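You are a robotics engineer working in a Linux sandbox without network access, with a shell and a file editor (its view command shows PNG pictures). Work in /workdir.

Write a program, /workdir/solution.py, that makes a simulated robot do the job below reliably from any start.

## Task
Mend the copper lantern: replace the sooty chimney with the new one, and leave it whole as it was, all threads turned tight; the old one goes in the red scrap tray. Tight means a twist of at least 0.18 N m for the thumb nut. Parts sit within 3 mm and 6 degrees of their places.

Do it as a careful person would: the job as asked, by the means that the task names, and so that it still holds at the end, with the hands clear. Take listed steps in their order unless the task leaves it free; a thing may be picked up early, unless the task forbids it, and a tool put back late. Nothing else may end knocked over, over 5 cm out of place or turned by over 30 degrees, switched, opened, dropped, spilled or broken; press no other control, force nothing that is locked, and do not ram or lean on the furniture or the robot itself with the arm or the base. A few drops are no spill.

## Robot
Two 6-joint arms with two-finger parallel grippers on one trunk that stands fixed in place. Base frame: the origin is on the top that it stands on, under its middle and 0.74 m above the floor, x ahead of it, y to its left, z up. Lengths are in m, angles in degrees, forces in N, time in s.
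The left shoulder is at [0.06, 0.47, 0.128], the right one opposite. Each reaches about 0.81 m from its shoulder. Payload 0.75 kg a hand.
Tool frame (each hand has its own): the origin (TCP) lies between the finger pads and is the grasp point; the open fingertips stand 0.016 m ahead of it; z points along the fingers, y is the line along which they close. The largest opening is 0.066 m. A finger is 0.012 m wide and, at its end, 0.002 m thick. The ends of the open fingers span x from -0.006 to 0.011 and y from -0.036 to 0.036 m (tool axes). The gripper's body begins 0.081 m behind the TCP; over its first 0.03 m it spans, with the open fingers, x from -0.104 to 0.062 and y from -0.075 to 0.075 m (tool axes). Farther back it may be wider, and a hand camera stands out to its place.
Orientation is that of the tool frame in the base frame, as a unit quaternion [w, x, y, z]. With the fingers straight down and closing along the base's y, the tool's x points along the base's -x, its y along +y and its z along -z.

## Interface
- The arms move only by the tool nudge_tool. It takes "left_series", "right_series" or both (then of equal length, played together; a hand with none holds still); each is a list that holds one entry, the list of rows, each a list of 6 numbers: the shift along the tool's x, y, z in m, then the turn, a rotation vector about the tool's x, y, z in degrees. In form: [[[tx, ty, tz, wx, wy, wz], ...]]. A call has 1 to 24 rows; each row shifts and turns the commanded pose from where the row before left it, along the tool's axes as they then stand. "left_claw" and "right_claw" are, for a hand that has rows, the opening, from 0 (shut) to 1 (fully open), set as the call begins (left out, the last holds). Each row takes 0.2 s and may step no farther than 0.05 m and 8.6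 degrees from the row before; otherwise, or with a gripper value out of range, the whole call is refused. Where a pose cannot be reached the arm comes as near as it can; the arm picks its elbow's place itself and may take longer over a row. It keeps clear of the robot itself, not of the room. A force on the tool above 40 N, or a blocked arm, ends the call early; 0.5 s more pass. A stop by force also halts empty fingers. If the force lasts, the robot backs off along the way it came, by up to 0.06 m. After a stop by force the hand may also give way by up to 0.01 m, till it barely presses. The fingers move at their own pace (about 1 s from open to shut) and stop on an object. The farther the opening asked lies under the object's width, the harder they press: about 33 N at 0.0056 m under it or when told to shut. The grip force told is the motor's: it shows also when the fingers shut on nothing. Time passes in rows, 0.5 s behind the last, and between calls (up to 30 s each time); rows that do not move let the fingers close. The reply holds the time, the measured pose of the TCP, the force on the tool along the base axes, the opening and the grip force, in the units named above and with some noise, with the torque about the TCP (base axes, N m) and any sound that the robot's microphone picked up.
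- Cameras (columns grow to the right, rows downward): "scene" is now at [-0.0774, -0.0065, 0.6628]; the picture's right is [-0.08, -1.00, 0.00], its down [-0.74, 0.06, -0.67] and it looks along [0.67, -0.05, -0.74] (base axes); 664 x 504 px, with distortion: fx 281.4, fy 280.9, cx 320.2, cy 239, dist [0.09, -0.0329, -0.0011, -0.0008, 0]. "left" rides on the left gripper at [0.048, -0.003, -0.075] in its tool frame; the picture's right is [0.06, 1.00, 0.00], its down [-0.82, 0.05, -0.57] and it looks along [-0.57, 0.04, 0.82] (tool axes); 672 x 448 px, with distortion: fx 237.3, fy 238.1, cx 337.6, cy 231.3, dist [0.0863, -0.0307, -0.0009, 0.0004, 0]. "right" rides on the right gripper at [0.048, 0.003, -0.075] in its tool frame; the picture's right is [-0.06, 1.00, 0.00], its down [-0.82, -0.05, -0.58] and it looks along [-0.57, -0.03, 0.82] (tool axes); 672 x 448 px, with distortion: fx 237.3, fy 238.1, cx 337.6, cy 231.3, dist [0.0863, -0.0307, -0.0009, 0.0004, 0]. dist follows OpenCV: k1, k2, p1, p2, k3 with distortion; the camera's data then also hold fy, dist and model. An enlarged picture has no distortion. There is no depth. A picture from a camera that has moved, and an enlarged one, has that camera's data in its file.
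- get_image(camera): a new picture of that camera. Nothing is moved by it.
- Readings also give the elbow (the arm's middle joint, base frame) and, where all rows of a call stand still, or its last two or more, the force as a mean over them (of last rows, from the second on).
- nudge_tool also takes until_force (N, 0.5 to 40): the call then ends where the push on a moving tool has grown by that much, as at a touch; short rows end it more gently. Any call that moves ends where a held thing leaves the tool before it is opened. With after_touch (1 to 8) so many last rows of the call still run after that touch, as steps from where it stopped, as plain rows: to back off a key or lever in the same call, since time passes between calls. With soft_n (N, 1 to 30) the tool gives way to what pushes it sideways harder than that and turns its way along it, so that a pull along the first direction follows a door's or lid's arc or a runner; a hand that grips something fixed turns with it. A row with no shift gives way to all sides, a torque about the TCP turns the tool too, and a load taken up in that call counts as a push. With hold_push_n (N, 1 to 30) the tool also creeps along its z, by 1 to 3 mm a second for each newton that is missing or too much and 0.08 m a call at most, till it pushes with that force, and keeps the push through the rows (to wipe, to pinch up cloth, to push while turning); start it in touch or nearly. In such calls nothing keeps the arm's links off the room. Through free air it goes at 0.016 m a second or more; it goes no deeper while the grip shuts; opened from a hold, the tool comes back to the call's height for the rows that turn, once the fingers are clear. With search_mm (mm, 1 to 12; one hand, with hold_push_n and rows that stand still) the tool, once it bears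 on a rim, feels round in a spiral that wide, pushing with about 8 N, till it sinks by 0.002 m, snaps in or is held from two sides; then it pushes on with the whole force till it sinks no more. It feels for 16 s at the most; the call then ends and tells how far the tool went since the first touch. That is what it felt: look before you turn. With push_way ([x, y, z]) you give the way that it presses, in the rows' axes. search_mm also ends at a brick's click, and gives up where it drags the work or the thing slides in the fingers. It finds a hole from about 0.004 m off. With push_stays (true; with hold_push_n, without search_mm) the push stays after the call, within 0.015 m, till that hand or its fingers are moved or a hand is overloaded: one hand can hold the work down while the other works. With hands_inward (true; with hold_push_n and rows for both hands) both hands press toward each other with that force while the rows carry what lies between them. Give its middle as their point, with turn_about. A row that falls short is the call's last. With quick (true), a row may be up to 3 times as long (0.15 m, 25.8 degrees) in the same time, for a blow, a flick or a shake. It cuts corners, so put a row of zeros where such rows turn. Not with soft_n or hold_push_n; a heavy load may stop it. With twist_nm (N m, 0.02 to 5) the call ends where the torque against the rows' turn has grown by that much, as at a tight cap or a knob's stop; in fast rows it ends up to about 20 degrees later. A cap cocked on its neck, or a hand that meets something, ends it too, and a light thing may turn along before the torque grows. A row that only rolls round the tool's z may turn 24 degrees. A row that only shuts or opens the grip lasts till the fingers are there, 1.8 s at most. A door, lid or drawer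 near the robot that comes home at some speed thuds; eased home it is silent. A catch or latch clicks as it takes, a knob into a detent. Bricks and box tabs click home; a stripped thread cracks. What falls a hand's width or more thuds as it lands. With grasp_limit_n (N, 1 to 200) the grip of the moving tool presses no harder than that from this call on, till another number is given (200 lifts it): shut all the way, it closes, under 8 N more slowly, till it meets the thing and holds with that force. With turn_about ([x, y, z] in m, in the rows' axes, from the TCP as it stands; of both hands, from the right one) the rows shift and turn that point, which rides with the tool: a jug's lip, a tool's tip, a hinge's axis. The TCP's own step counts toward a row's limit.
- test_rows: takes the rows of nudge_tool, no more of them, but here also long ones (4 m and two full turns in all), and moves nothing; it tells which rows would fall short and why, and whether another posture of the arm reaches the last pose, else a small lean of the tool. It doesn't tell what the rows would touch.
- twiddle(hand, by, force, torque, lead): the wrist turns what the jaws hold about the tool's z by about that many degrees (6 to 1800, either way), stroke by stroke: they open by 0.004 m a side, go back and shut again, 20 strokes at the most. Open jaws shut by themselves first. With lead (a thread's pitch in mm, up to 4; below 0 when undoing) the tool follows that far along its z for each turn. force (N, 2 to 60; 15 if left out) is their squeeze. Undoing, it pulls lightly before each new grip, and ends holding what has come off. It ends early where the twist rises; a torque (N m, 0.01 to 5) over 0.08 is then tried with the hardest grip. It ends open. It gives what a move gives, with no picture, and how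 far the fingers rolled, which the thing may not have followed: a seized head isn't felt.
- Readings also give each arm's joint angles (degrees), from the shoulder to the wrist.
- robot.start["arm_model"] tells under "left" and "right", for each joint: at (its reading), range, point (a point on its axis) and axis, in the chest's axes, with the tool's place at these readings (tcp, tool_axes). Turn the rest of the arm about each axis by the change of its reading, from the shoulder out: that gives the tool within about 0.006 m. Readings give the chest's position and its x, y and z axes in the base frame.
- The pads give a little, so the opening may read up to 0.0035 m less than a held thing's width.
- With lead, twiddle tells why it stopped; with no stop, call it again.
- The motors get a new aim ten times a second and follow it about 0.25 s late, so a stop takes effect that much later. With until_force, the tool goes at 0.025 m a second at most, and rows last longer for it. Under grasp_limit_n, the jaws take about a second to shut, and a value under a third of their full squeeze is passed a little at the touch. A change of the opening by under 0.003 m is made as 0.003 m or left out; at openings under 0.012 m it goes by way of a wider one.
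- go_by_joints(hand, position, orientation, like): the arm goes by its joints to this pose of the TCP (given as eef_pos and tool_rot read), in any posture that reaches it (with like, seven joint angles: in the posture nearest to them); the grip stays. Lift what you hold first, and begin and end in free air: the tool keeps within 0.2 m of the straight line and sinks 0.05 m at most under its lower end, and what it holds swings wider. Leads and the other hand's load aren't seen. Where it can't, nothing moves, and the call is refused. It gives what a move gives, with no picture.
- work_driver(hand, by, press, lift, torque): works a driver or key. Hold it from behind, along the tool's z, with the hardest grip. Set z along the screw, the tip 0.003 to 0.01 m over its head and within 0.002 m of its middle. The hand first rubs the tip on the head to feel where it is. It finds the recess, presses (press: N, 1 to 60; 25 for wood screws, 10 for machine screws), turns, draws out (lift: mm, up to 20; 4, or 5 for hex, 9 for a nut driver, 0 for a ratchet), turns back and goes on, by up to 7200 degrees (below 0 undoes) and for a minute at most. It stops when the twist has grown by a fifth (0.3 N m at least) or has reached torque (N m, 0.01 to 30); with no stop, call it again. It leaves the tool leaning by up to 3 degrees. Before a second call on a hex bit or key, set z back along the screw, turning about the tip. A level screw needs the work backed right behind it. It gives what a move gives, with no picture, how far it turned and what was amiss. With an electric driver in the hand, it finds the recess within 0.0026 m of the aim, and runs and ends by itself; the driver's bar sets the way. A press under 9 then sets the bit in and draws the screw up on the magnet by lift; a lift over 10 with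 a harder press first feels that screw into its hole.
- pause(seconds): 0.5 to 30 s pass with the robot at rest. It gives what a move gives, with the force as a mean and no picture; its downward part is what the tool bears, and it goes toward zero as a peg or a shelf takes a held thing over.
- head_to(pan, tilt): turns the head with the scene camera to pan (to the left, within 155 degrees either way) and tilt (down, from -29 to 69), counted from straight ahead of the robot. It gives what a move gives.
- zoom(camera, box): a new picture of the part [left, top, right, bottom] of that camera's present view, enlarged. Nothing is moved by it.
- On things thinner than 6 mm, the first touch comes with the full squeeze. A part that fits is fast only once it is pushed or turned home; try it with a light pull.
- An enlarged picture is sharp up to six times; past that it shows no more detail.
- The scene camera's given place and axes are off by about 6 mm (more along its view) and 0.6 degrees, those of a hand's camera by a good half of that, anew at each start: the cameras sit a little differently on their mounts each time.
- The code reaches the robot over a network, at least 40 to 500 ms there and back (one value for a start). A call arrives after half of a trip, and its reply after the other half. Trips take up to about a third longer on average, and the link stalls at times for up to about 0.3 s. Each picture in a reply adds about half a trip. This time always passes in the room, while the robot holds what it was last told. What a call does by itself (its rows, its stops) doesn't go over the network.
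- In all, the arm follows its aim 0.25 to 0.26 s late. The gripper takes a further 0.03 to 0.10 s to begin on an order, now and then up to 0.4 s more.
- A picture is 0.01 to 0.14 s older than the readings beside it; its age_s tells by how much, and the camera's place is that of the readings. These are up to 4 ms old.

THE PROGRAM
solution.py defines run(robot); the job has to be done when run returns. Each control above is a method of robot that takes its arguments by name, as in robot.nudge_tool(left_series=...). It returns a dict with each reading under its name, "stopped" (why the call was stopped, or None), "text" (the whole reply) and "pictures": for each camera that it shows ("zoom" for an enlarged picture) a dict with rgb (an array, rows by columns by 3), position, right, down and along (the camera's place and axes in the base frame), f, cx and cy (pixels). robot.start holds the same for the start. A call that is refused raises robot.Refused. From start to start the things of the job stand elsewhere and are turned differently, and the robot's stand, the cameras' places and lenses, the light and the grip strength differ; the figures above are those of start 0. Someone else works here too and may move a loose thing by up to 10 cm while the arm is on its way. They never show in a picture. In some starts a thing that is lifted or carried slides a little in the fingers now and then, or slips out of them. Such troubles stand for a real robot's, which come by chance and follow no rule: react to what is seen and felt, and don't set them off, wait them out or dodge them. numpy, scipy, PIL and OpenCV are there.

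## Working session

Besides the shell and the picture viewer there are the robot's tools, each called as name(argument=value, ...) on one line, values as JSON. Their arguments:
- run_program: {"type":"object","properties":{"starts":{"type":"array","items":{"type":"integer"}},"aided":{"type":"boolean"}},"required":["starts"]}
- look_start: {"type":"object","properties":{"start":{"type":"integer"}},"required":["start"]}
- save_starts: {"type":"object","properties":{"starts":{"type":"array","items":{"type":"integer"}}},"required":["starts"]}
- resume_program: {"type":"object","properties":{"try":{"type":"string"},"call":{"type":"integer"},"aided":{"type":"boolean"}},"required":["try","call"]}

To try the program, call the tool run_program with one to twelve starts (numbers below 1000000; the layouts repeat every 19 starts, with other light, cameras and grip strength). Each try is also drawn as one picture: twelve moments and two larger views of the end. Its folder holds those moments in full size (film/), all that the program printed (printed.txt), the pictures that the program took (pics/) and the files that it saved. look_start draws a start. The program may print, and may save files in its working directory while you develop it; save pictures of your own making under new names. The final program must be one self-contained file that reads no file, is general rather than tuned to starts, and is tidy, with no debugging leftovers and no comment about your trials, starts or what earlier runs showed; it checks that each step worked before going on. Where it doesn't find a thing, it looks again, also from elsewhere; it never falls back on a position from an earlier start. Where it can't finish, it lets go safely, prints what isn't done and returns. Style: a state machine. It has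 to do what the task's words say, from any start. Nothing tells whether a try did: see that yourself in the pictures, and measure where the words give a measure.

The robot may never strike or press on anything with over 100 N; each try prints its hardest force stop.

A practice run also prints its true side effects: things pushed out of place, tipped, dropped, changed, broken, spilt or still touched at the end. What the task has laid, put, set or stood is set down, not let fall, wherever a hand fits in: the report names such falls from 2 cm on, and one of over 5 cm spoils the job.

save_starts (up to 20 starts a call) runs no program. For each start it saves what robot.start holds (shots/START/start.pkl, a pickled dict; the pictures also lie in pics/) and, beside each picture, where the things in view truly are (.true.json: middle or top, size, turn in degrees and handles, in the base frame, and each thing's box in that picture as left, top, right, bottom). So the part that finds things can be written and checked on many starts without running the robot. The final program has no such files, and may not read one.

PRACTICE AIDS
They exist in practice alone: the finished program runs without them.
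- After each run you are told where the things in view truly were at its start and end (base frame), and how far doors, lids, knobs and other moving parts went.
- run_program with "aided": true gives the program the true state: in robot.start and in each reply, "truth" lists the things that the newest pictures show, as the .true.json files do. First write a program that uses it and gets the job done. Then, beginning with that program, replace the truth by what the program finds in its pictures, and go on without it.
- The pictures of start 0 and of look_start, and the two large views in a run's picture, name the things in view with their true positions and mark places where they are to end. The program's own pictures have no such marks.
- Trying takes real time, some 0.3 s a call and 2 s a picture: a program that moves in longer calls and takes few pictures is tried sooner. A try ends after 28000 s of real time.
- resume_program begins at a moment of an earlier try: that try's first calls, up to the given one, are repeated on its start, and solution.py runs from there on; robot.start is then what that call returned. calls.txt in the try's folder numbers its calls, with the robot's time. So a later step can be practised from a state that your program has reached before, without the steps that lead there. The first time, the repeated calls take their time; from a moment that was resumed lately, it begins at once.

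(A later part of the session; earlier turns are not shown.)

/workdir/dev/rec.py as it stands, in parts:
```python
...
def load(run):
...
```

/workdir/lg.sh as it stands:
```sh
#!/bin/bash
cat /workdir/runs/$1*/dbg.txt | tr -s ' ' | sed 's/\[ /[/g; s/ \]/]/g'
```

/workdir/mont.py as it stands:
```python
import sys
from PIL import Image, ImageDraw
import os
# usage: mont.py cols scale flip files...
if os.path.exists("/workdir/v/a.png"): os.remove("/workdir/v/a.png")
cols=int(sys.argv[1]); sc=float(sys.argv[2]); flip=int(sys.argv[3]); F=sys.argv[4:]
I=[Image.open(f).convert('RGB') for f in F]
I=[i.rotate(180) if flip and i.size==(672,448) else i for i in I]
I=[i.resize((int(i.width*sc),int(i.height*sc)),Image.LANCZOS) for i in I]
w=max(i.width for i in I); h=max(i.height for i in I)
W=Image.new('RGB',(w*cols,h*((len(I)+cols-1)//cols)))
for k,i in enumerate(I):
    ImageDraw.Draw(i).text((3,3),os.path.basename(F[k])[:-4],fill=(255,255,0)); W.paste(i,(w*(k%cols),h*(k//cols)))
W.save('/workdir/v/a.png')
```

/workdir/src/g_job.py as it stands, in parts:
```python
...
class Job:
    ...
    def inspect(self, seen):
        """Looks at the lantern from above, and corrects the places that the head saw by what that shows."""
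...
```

View /workdir/v/a.png

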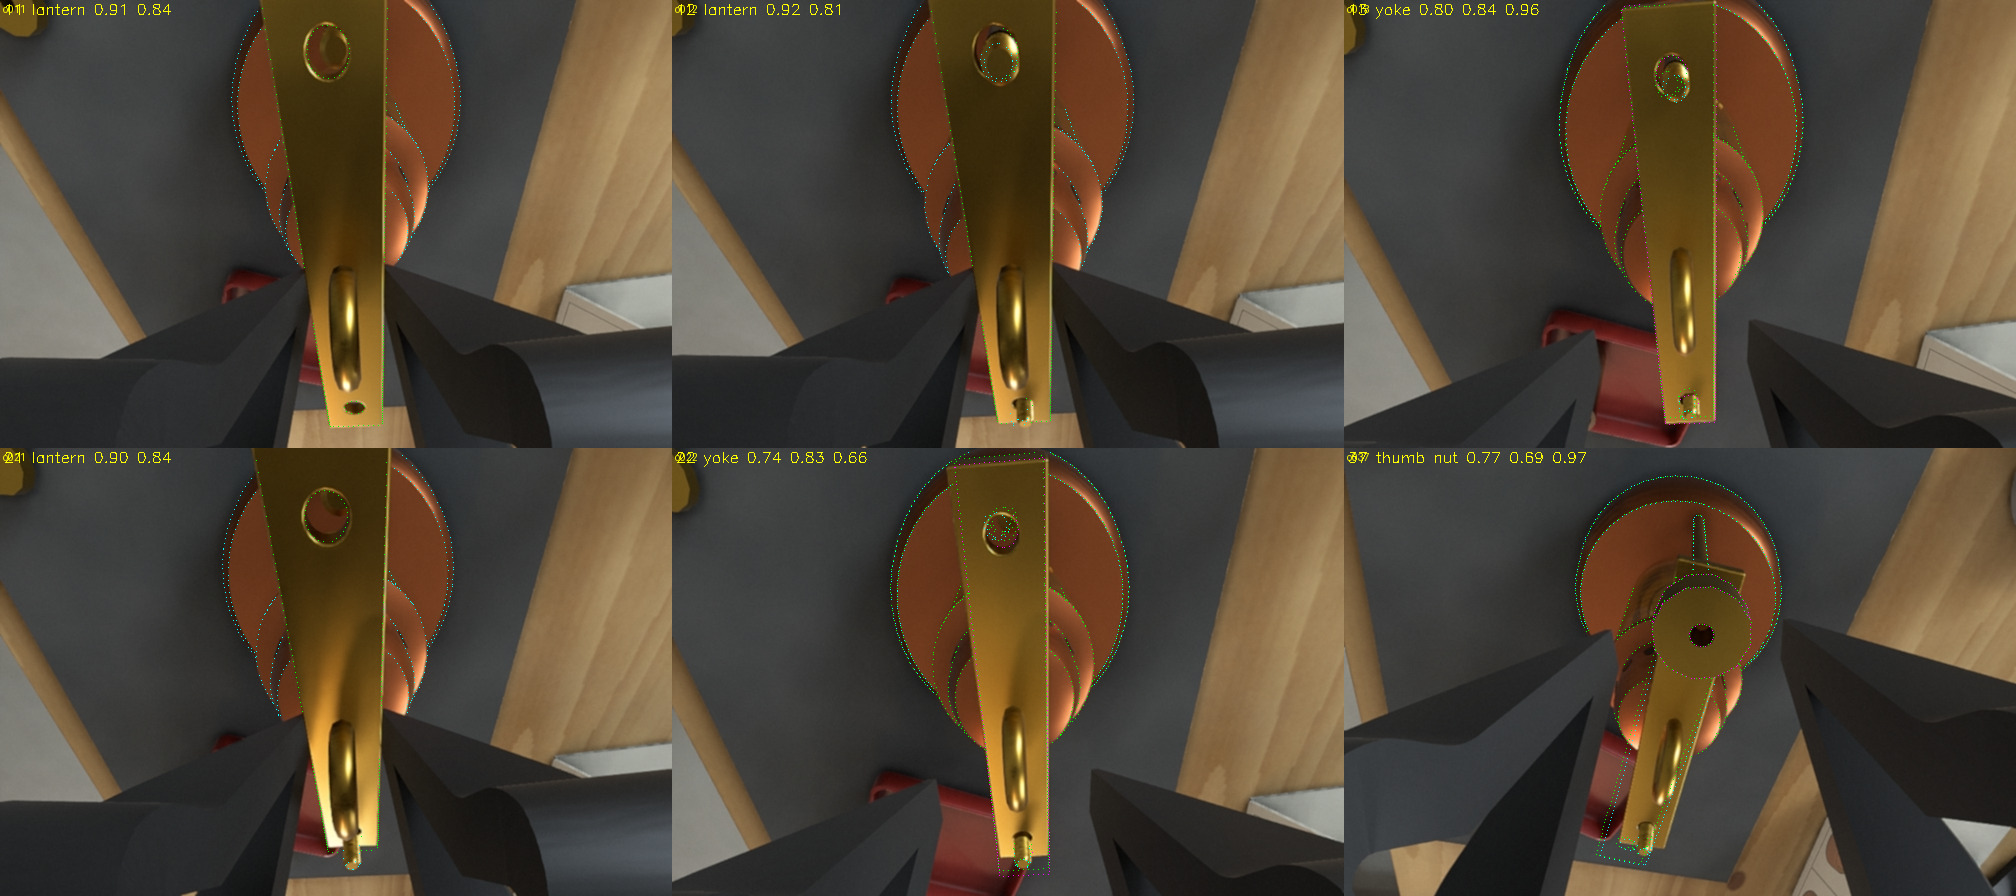

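```bash
cd /workdir; ./lg.sh 028 | sed -n '/KEEP 776/,/KEEP 839/p;/KEEP 913/,/KEEP 1018/p' | grep -vE "^ #|travel|FIND" | cut -c1-200 | sed 's/ look lantern/ L/; s/rise/r/; s/skew/s/'
```

```text
KEEP 776
===== PUT_ON 1059.7 cpu 59
PLACE yoke [0. 0. 162.] lantern yaw -19
 fit 51 187 0.87 [-0.1 -0.1 0. -0.2 -0.4 -0.]
 fit 51 250 0.8 [-0.1 -0.2 -0.1 -0.1 -0. 1.3]
 true [253 -70 221] [254 -70 100]
 L [255.2 -77.2 10.] 45.6 r -3.3 s [0. -1.7 -0.] held [6.6 -0.2 17.6] [2.3 1.] to seat [-0.2 -0. 30.2]
 fit 52 202 0.86 [0.1 0. -0.1 -0.3 -0.2 -0.]
 fit 52 270 0.81 [-0.2 0. 0.2 -0. 0.1 0.2]
 true [254 -70 211] [254 -70 100]
 L [255.1 -77.2 10.] 45.8 r -3.5 s [0. -1.8 -0.] held [6.5 -0.2 17.8] [2.3 1.4] to seat [0.5 -0.4 20.]
 fit 53 179 0.89 [-0.2 -0.3 0.4 1.1 -1. -0.2]
 fit 53 316 0.82 [0.1 0.1 0. -0. -0.1 -0.2]
 true [254 -72 194] [254 -70 100]
 L [255.1 -77. 10.] 45.6 r -3.5 s [0. -1.7 -0.] held [6.8 -0.2 17.5] [3.7 1.4] to seat [-0.2 -0.7 2.8]
 fit 54 642 0.81 [0.3 0. -1. -0.3 0.3 -0.3]
 fit 54 237 0.86 [-0. -0.1 0.4 0.1 -0.1 -0.2]
 fit 54 205 0.89 [0.3 0.6 1. 0.5 -0.5 0.2]
 true [253 -72 190] [254 -70 100]
 look yoke [256.5 -77. 173.] 45.3 r -2.8 s [0.1 -1.9 -0.] local [0.4 -0.5 1.] 0.7
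KEEP 802
===== PUT_ON 1084.0 cpu 61
PICK thumb nut [118. -172. 10.] yaw 1 lean 0
 fit 55 172 0.95 [0. 0. 0. 0. -0. -0.1]
 true [116 -168 18] [254 -70 100]
 look thumb nut [117.9 -172.9 10.] 90.3 r -3.1 s [-0.1 -1.9 0.]
 fit 56 295 0.97 [0.3 0.2 -0.3 -0.1 -0. -9.9]
 true [116 -168 18] [254 -70 100]
 look thumb nut [118.2 -172.6 10.] 90.2 r -2.8 s [0. -1.9 -0.]
KEEP 814
===== PUT_ON 1102.1 cpu 65
PLACE thumb nut [-50. 0. 167.] lantern yaw -1
 fit 57 103 0.98 [0.5 0.8 -0.4 0.2 -0.3 1.7]
 fit 57 350 0.85 [0.4 -1.3 -0.1 0.2 -0. -0.2]
 fit 57 204 0.87 [0.5 -0.2 -0.3 0.2 0.4 -0.9]
 fit 57 74 0.94 [-0.5 0.8 1.3 0.5 -0.5 0.9]
 true [218 -105 225] [254 -70 100]
 look yoke [257.9 -78.5 174.3] 45.0 r -2.3 s [-0.3 -2.3 0.] held [2. -0.1 21.8] [0.3 0.2] to seat [0.9 2.7 40.4] local [0.7 0.5 2.3] 1.4
 fit 58 101 0.97 [-0.2 -0. 0.3 -0.2 0.1 -8.2]
 fit 58 334 0.84 [-0.9 0.2 0.9 0.1 -0.3 0.4]
 fit 58 297 0.88 [0. 0.1 -0.5 -0. 0. 0.1]
 true [220 -108 200] [254 -70 100]
 L [256.5 -79.1 10.] 44.5 r -2.5 s [-0.4 -2. 0.] held [2.2 -0.1 21.6] [0. 0.2] to seat [1.1 -0.8 15.6]
 fit 59 97 0.96 [0. 0.1 -0.2 -0.5 0.2 -1.]
 fit 59 333 0.84 [-0.4 -0.1 1.5 0.2 -0.1 0.]
 fit 59 288 0.87 [0.4 0.2 -1.6 -0.1 0.1 -0.3]
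 true [219 -107 190] [254 -70 100]
 L [256.5 -79.2 10.] 44.2 r -2.3 s [-0.5 -2.1 0.] held [2.1 -0.1 21.7] [-0.5 0.2] to seat [1.1 0.4 6.1]
 fit 60 558 0.84 [0.1 -0.5 0.6 -0.1 -0.1 -2.5]
 fit 60 352 0.89 [-0.1 -0. 0. 0. -0.1 -0.1]
 fit 60 108 0.94 [0.3 0.1 -0.3 -0. 0.1 2.2]
 true [219 -107 190] [254 -70 100]
 look thumb nut [221.5 -113.4 182.7] 46.8 r -2.9 s [-0.4 -1.9 0.] local [1.4 0.3 5.7] 0.1
KEEP 839
KEEP 913
===== PUT_ON 1246.1 cpu 79
PLACE thumb nut [50. 0. 167.] lantern yaw -7
 fit 73 102 0.97 [0.6 0.2 -0.1 0.1 -0. 0.7]
 fit 73 529 0.8 [-1.4 2.1 3.2 -0.8 0.1 1.8]
 fit 73 185 0.91 [0.8 -0.3 -0.3 0.3 0.6 0.4]
 fit 73 149 0.93 [-0.7 0.4 -0.7 0. -0.1 1.3]
 true [290 -39 222] [254 -70 100]
 look yoke [256.8 -76.4 173.7] 46.0 r -3.1 s [-0.3 -2.5 0.] held [4.1 -0.1 22.] [-0.2 -0.1] to seat [-2.1 -1.2 37.5] local [0.5 1.2 1.7] 1.5
 fit 74 109 0.97 [-0.1 -0.1 0.2 -0.3 0.2 -0.3]
 fit 74 592 0.75 [-1.4 -0.8 0.2 0.4 -0.4 -0.]
 fit 74 386 0.94 [-0.4 -0.4 -0.1 0.2 -0.2 0.]
 true [291 -38 201] [254 -70 100]
 L [254.8 -79.5 10.] 43.7 r -4.1 s [-1. -1.9 0.] held [4.3 -0. 21.8] [-0.6 -0.1] to seat [2.1 -1. 15.7]
 fit 75 112 0.97 [0.1 -0.2 -0. 0. 0.2 -9.1]
 fit 75 606 0.7 [0.3 0.6 -0.2 -0.2 0.3 -0.]
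 fit 75 391 0.93 [-0.2 -0.2 -0.2 0.1 -0.1 0.]
 true [289 -39 197] [254 -70 100]
 L [255.1 -79. 10.] 43.7 r -3.5 s [-0.9 -2. 0.] held [4.4 -0. 21.8] [-0.7 -0.2] to seat [-0.6 -0.2 11.4]
 fit 76 112 0.97 [0.2 -0.1 -0.1 0.1 -0. -10.2]
 fit 76 593 0.74 [0.3 0. 0.3 -0.1 0. -0.1]
 fit 76 383 0.94 [-0.4 -0.4 -0.2 0.2 -0.2 0.]
 true [288 -38 202] [254 -70 100]
 L [254.8 -79.5 10.] 43.6 r -3.8 s [-0.9 -1.8 0.] held [4.3 -0. 21.9] [-0.6 -0.2] to seat [0.2 0.6 16.6]
 fit 77 109 0.97 [-0. -0. 0. -0.1 0. -0.3]
 fit 77 606 0.71 [0.2 0.7 -0.1 -0.2 0.3 0.]
 fit 77 389 0.93 [-0.2 -0.2 -0.2 0.1 -0.1 0.]
 true [289 -38 197] [254 -70 100]
 L [255.1 -78.9 10.] 43.7 r -3.2 s [-0.8 -2.1 0.] held [4.4 -0. 21.8] [-0.7 -0.2] to seat [0. -0.4 11.4]
 fit 78 112 0.97 [0.1 -0.1 -0. 0.1 0. -9.5]
 fit 78 607 0.72 [0.3 0.2 0.9 -0. -0. 0.]
 fit 78 384 0.94 [-0.1 -0.2 -0.2 0.1 -0.1 0.]
 true [289 -39 200] [254 -70 100]
 L [255.1 -78.9 10.] 43.7 r -4.0 s [-0.9 -1.9 0.] held [4.4 -0. 21.8] [-0.6 -0.2] to seat [-0.5 -0.4 15.1]
 fit 79 109 0.97 [0. 0. -0. 0.1 0.1 -0.5]
 fit 79 606 0.71 [0.1 0.2 -0.3 -0.1 0.1 -0.]
 fit 79 386 0.93 [0.4 0.4 -0.2 -0.2 0.1 0.1]
 true [289 -39 197] [254 -70 100]
 L [255.9 -78.1 10.] 43.8 r -3.1 s [-0.6 -2.2 0.] held [4.3 0. 21.9] [-0.6 -0.3] to seat [-1.4 -0.6 11.7]
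 fit 80 112 0.96 [-0.2 0. 0. -0.2 -0.2 8.9]
 fit 80 587 0.74 [-0.5 -0.6 0.6 0.1 -0.1 -0.2]
 fit 80 384 0.95 [-0.4 -0.5 -0.1 0.2 -0.2 0.]
 true [290 -36 201] [254 -70 100]
 L [254.6 -79.6 10.] 43.6 r -4.1 s [-1. -1.9 0.] held [4.4 -0.1 21.8] [-0.6 -0.1] to seat [2.6 0.4 15.3]
 fit 81 109 0.96 [0.1 0.2 0.1 -1.3 0.4 1.2]
 fit 81 612 0.64 [0.8 1.2 -0.8 -0.4 0.1 -1.3]
 fit 81 388 0.89 [1.8 1.6 -0.5 -0.7 0.8 0.5]
 true [289 -36 190] [254 -70 100]
 L [258.4 -75.7 10.] 42.9 r -1.3 s [0.2 -2.9 -0.] held [4.3 -0.1 21.7] [-1.9 0.4] to seat [-2.4 2.6 7.1]
 fit 82 760 0.69 [0.7 -0.4 0.9 -0. 0.1 3.2]
 fit 82 378 0.92 [0.4 0.4 -0.3 -0.2 0.2 -0.]
 fit 82 122 0.91 [-0.6 -0.6 1.1 0.4 -0.6 3.8]
 true [289 -36 190] [254 -72 100]
 look thumb nut [292.3 -41.7 184.1] 66.9 r -1.7 s [0.4 -3.1 -0.] local [-3.2 2.5 7.1] 0.7
KEEP 996
===== TAKE_OFF 1331.9 cpu 87
UNSCREW 50
 fit 83 736 0.71 [-0.1 -0.2 0.3 -0. 0.1 -0.1]
 fit 83 366 0.89 [0.5 0.5 0. -0.2 0.3 -0.]
 fit 83 116 0.91 [-0.6 -0.5 -0.1 0.3 -0.3 0.6]
 true [289 -36 190] [254 -72 100]
 look thumb nut [292.6 -41.5 184.] 67.3 r -1.7 s [0.7 -3.4 -0.] local [-4. 2.6 7.] 1.1
 fit 84 775 0.68 [-0.6 -0.4 0.3 -0. 0.1 0.2]
 fit 84 386 0.88 [0.4 0.4 -0. -0.2 0.2 0.]
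 fit 84 128 0.94 [-0.4 -0.4 0. 0.2 -0.4 -0.4]
 true [289 -36 190] [254 -72 100]
 look thumb nut [292.2 -41.6 184.] 67.2 r -1.6 s [0.9 -3.7 -0.] local [-4.6 2.5 7.] 1.5
TAKE_OFF: stopped in row 6 (right hand): the held thing left the tool; the commanded pose is now the measured one
===== recover 1346.4
===== survey 1351.9
 fit 85 247 0.93 [-0. -0.1 -0. -0. -0. 0.5]
 fit 86 743 0.69 [-8.7 -2.6 0. -0.2 0.2 1.8]
 fit 87 338 0.78 [1.9 -2.6 0. -0.2 -0.4 9.1]
 fit 88 513 0.67 [9.2 -3.7 1.5 1.5 -1.6 0.]
 fit 88 219 0.82 [-0.6 -0.2 -0.7 0.1 -0.3 -0.8]
 true [255 -70 100]
 L [255.7 -80.7 10.] 43.1 r -2.4 s [-0.8 -1.8 0.]
 fit 89 576 0.66 [0.6 0.1 0.7 -0.1 0.3 0.8]
 fit 89 249 0.84 [-0.6 -0.3 -0.8 0.1 -0.3 -0.8]
 true [255 -70 100]
 L [255.6 -80.8 10.] 43.0 r -2.3 s [-0.7 -1.8 0.]
KEEP 1018
```

```bash
cd /workdir; R=runs/028_start13; python mont.py 3 1 0 $R/o073.jpg $R/o074.jpg $R/o080.jpg $R/o081.jpg $R/o082.jpg $R/o084.jpg; ./lg.sh 028 | sed -n '/KEEP 839/,/KEEP 900/p' | grep -vE "^ #|travel|FIND" | cut -c1-200 | tail -8
```

```text
 twist 150 0.148 h 0.32
 fit 69 269 0.83 [-0.3 -0.5 0. -0. 0. -12.6]
 fit 70 565 0.83 [-0. -0.7 0.4 -0.3 0.2 -3.1]
 fit 70 355 0.88 [-0.5 -0.6 0.2 0.3 -0.2 0.]
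 fit 70 106 0.94 [0.8 1.1 -0.4 -0. 0.1 -2.5]
 true [219 -107 185] [254 -70 100]
 look thumb nut [221.2 -113.7 176.9] 52.0 rise -2.7 skew [-0.5 -1.9 0.] local [1.4 0.2 -0.1] 0.1
KEEP 900
```

View /workdir/v/a.png

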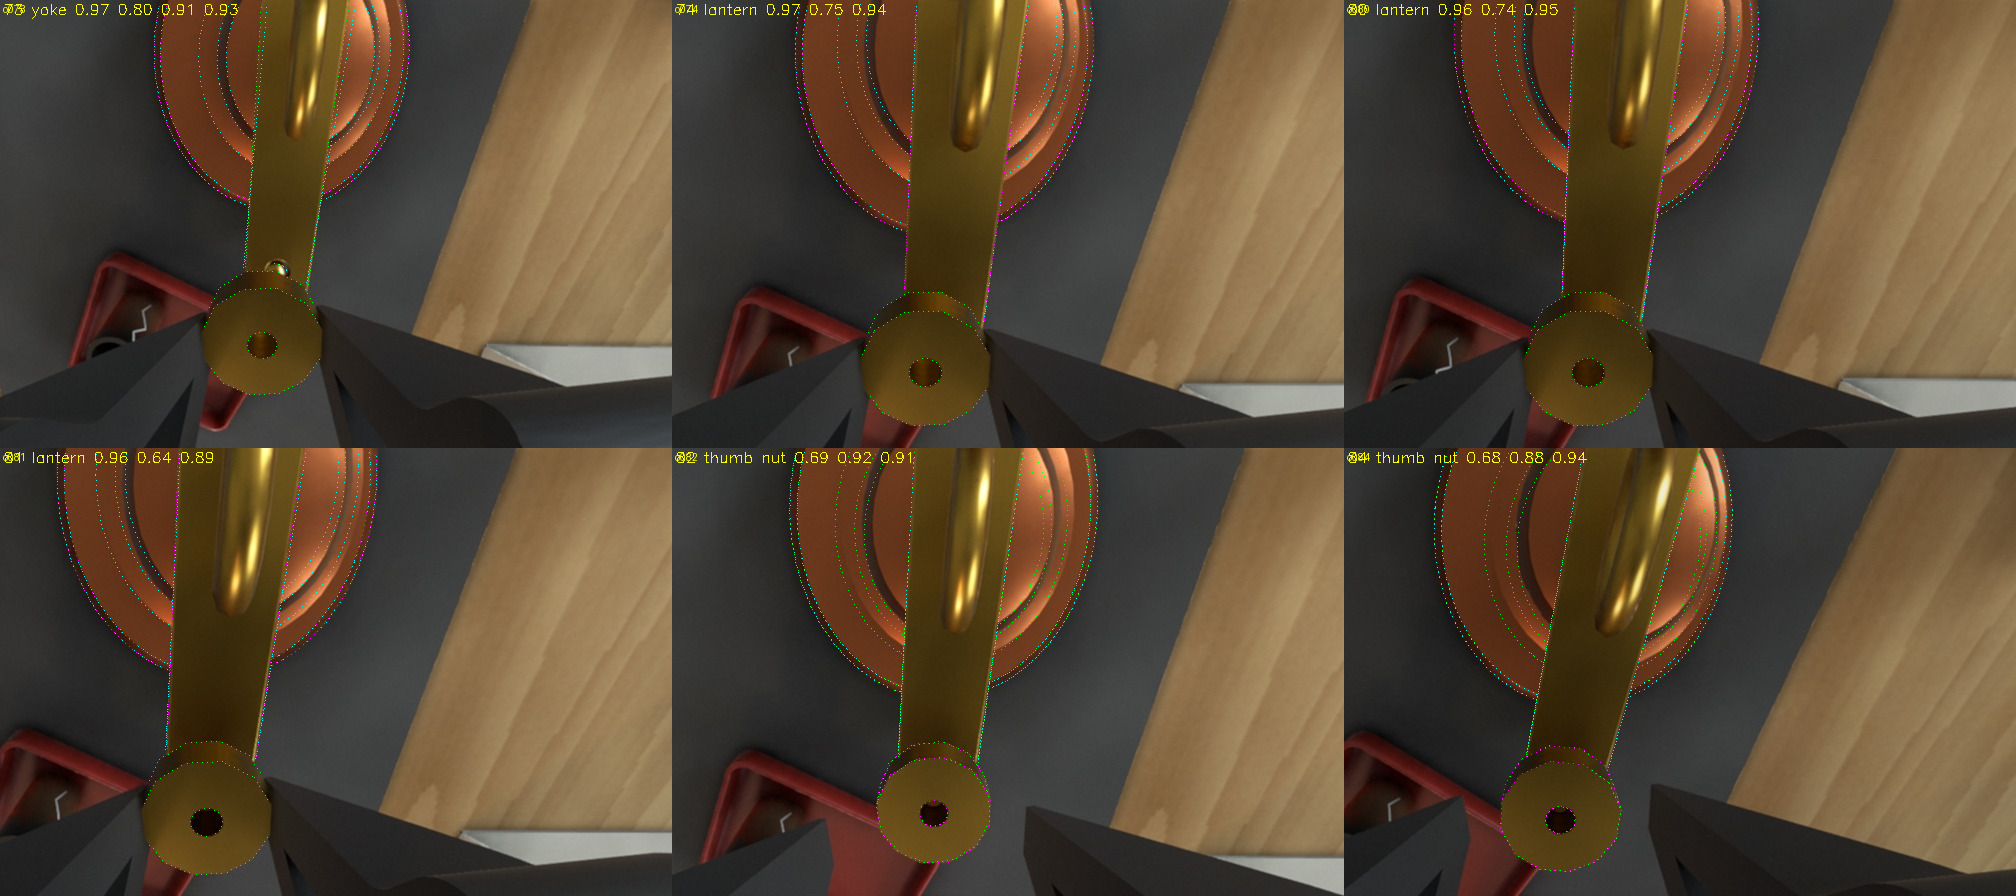

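```bash
cd /workdir; ./lg.sh 028 | sed -n '/KEEP 839/,/KEEP 900/p;/KEEP 1180/,/KEEP 1222/p' | grep -E "twist|look|true" | awk '{ if ($1=="twist") printf "%s(%s) ", $3*1000,$5; else print "\n" $0 }' | grep -v '^$' | cut -c1-400; ./lg.sh 028 | sed -n '/KEEP 2694/,$p' | grep -vE "^ #|travel|FIND|fit" | cut -c1-160 | head -20; python - <<'EOF'
import sys,glob; sys.path[:0]=['dev']
import rec,numpy as np,inspect
print(inspect.getsource(rec)[:1200])
EOF
```

```text
 true [219 -107 190] [254 -70 100]
 look thumb nut [221.6 -113.5 182.8] 47.0 rise -2.7 skew [-0.5 -1.9 0.] local [1.4 0.2 5.8] 0.2
 true [219 -107 190] [254 -70 100]
 look thumb nut [221.4 -113.3 183.2] 47.0 rise -2.3 skew [-0.4 -1.9 0.] local [1.2 0.2 6.2] 0.2
123(5.73) 136(5.32) 132(4.9) 122(4.48) 142(4.07) 131(3.65) 155(3.23) 131(2.82) 123(2.4) 160(1.98) 116(1.57) 114(1.15) 153(0.73) 148(0.32) 
 true [219 -107 185] [254 -70 100]
 look thumb nut [221.2 -113.7 176.9] 52.0 rise -2.7 skew [-0.5 -1.9 0.] local [1.4 0.2 -0.1] 0.1
 true [289 -35 190] [255 -72 100]
 look thumb nut [291.7 -42.6 181.6] 46.7 rise -3.9 skew [-1.1 -2.2 0.] local [2.1 3.4 4.6] 0.4
 true [289 -35 190] [255 -72 100]
 look thumb nut [292. -42.3 181.4] 46.2 rise -4.3 skew [-1.1 -2.2 0.] local [2.1 3.4 4.4] 0.6
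91(3.96) 120(3.55) 90(3.13) 94(2.71) 111(2.3) 74(1.88) 125(1.46) 96(1.05) 
 true [289 -36 187] [255 -72 100]
 look thumb nut [292.1 -42.5 178.7] 46.0 rise -3.7 skew [-0.9 -2.4 0.] local [1.1 3.4 1.7] 0.1
KEEP 2694
===== TAKE_OFF 3042.4 cpu 186
UNSCREW 50
 true [292 -46 184] [250 -73 100]
 look thumb nut [294.4 -52.6 175.7] 30.1 rise -3.7 skew [-1.1 -1.3 0.] local [3. 3.1 -1.3] 0.3
 true [292 -46 184] [250 -73 100]
 look thumb nut [294.4 -52.3 175.4] 29.4 rise -3.8 skew [-1.1 -1.4 0.] local [2.9 3.2 -1.6] 0.4
 twist -60 0.278 h -1.45
 twist -300 0.144 h -0.62
TAKE_OFF: stopped in row 6 (right hand): the held thing left the tool; the commanded pose is now the measured one
===== recover 3075.6
===== survey 3080.6
 true [255 -75 100]
 look lantern [255.6 -86.1 10.] 35.0 rise -2.5 skew [-1.1 -1.7 0.]
 true [255 -75 100]
 look lantern [256.2 -85.9 10.] 34.9 rise -2.2 skew [-0.9 -1.9 0.]
KEEP 2729
===== TIGHTEN 3097.4 cpu 195
TIGHTEN -50
 true [215 -106 184] [255 -75 100]
import time, pickle, glob, os, numpy as np
class Rec:
    """Dev proxy: logs each call and reply (pictures by their order in pics/)."""
    def __init__(s,robot):
        s._r=robot; s.start=robot.start; s.Refused=robot.Refused; s._f=open('log.pkl','wb'); s.n=0; s.npic=0
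        s._log('start',{},robot.start)
    def _log(s,name,kw,r):
        d=dict(r); d['pictures']={c:{k:v for k,v in p.items() if k!='rgb'} for c,p in r.get('pictures',{}).items()}
        pickle.dump((name,kw,d),s._f); s._f.flush()
    def __getattr__(s,name):
        def f(**kw):
            s.n+=1
            t=time.time(); r=getattr(s._r,name)(**kw); r['real']=time.time()-t; s._log(name,kw,r); s.last=r; return r
        return f
def load(run):
    from PIL import Image
    L=[]; f=open(run+'/log.pkl','rb')
    while True:
        try: L.append(pickle.load(f))
        except EOFError: break
    files=sorted((p for p in glob.glob(run+'/pics/*.png') if not os.path.basename(p).startswith('000')),key=lambda p:int(os.path.basename(p).split('_')[0]))
    pics=[]; last=L[0][2]
    for name,kw,d in L[1:]:
        if 'time' in d: last=d
        for c,p in d['pictures'].items():
            p=dict(p); p['cam']=kw['camera
```

```bash
cd /workdir; python - <<'EOF'
import pickle,glob,numpy as np
for r in sorted(glob.glob('runs/*/log.pkl')):
    f=open(r,'rb'); G=[]
    while True:
        try: n,k,d=pickle.load(f)
        except Exception: break
        if k.get('grasp_limit_n',0)>=60: G.append(d['right_gripper_force'])
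    if G: print(r,len(G),np.round(np.percentile(G,[0,50,100]),1))
EOF
for r in 022_start13 022_start6 021_start13 021_start35 021_start20 021_start24; do echo $r; grep -E "turn_nut 9" runs/$r/dbg.txt | tr -s ' ' | cut -c1-170; done
```

```text
runs/022_start13/log.pkl 2 [32.7 33.  33.4]
runs/022_start6/log.pkl 2 [33.1 33.2 33.2]
runs/026_start4/log.pkl 2 [32.7 32.8 33. ]
runs/028_start13/log.pkl 85 [32.3 33.  33.9]
022_start13
 #30 41.8 r unscrew/turn_nut 9 [292.3 -38.1 198.3] lag [-0.1 1.3 0.4 0.3 0.1 0.3] F [0.1 0.6 0.2] Tz -0.06 w 24.4
 #121 191.5 r unscrew/turn_nut 9 [ 221.2 -108.3 196.1] lag [ 0.1 1.1 0.3 -0. 0.2 0.5] F [-1.8 -1.3 0.5] Tz -0.09 w 24.6
022_start6
 #29 34.6 r unscrew/turn_nut 9 [284.6 -28.2 198.1] lag [-0.2 1.3 0.3 0.3 0.2 0.7] F [0.6 2.5 1.3] Tz -0.14 w 24.3
 #125 182.5 r unscrew/turn_nut 9 [212.9 -96.7 197.5] lag [-0.3 1. 0.5 -0. 0.1 0.1] F [0. 0.9 1.1] Tz -0.09 w 24.6
021_start13
021_start35
021_start20
021_start24
```

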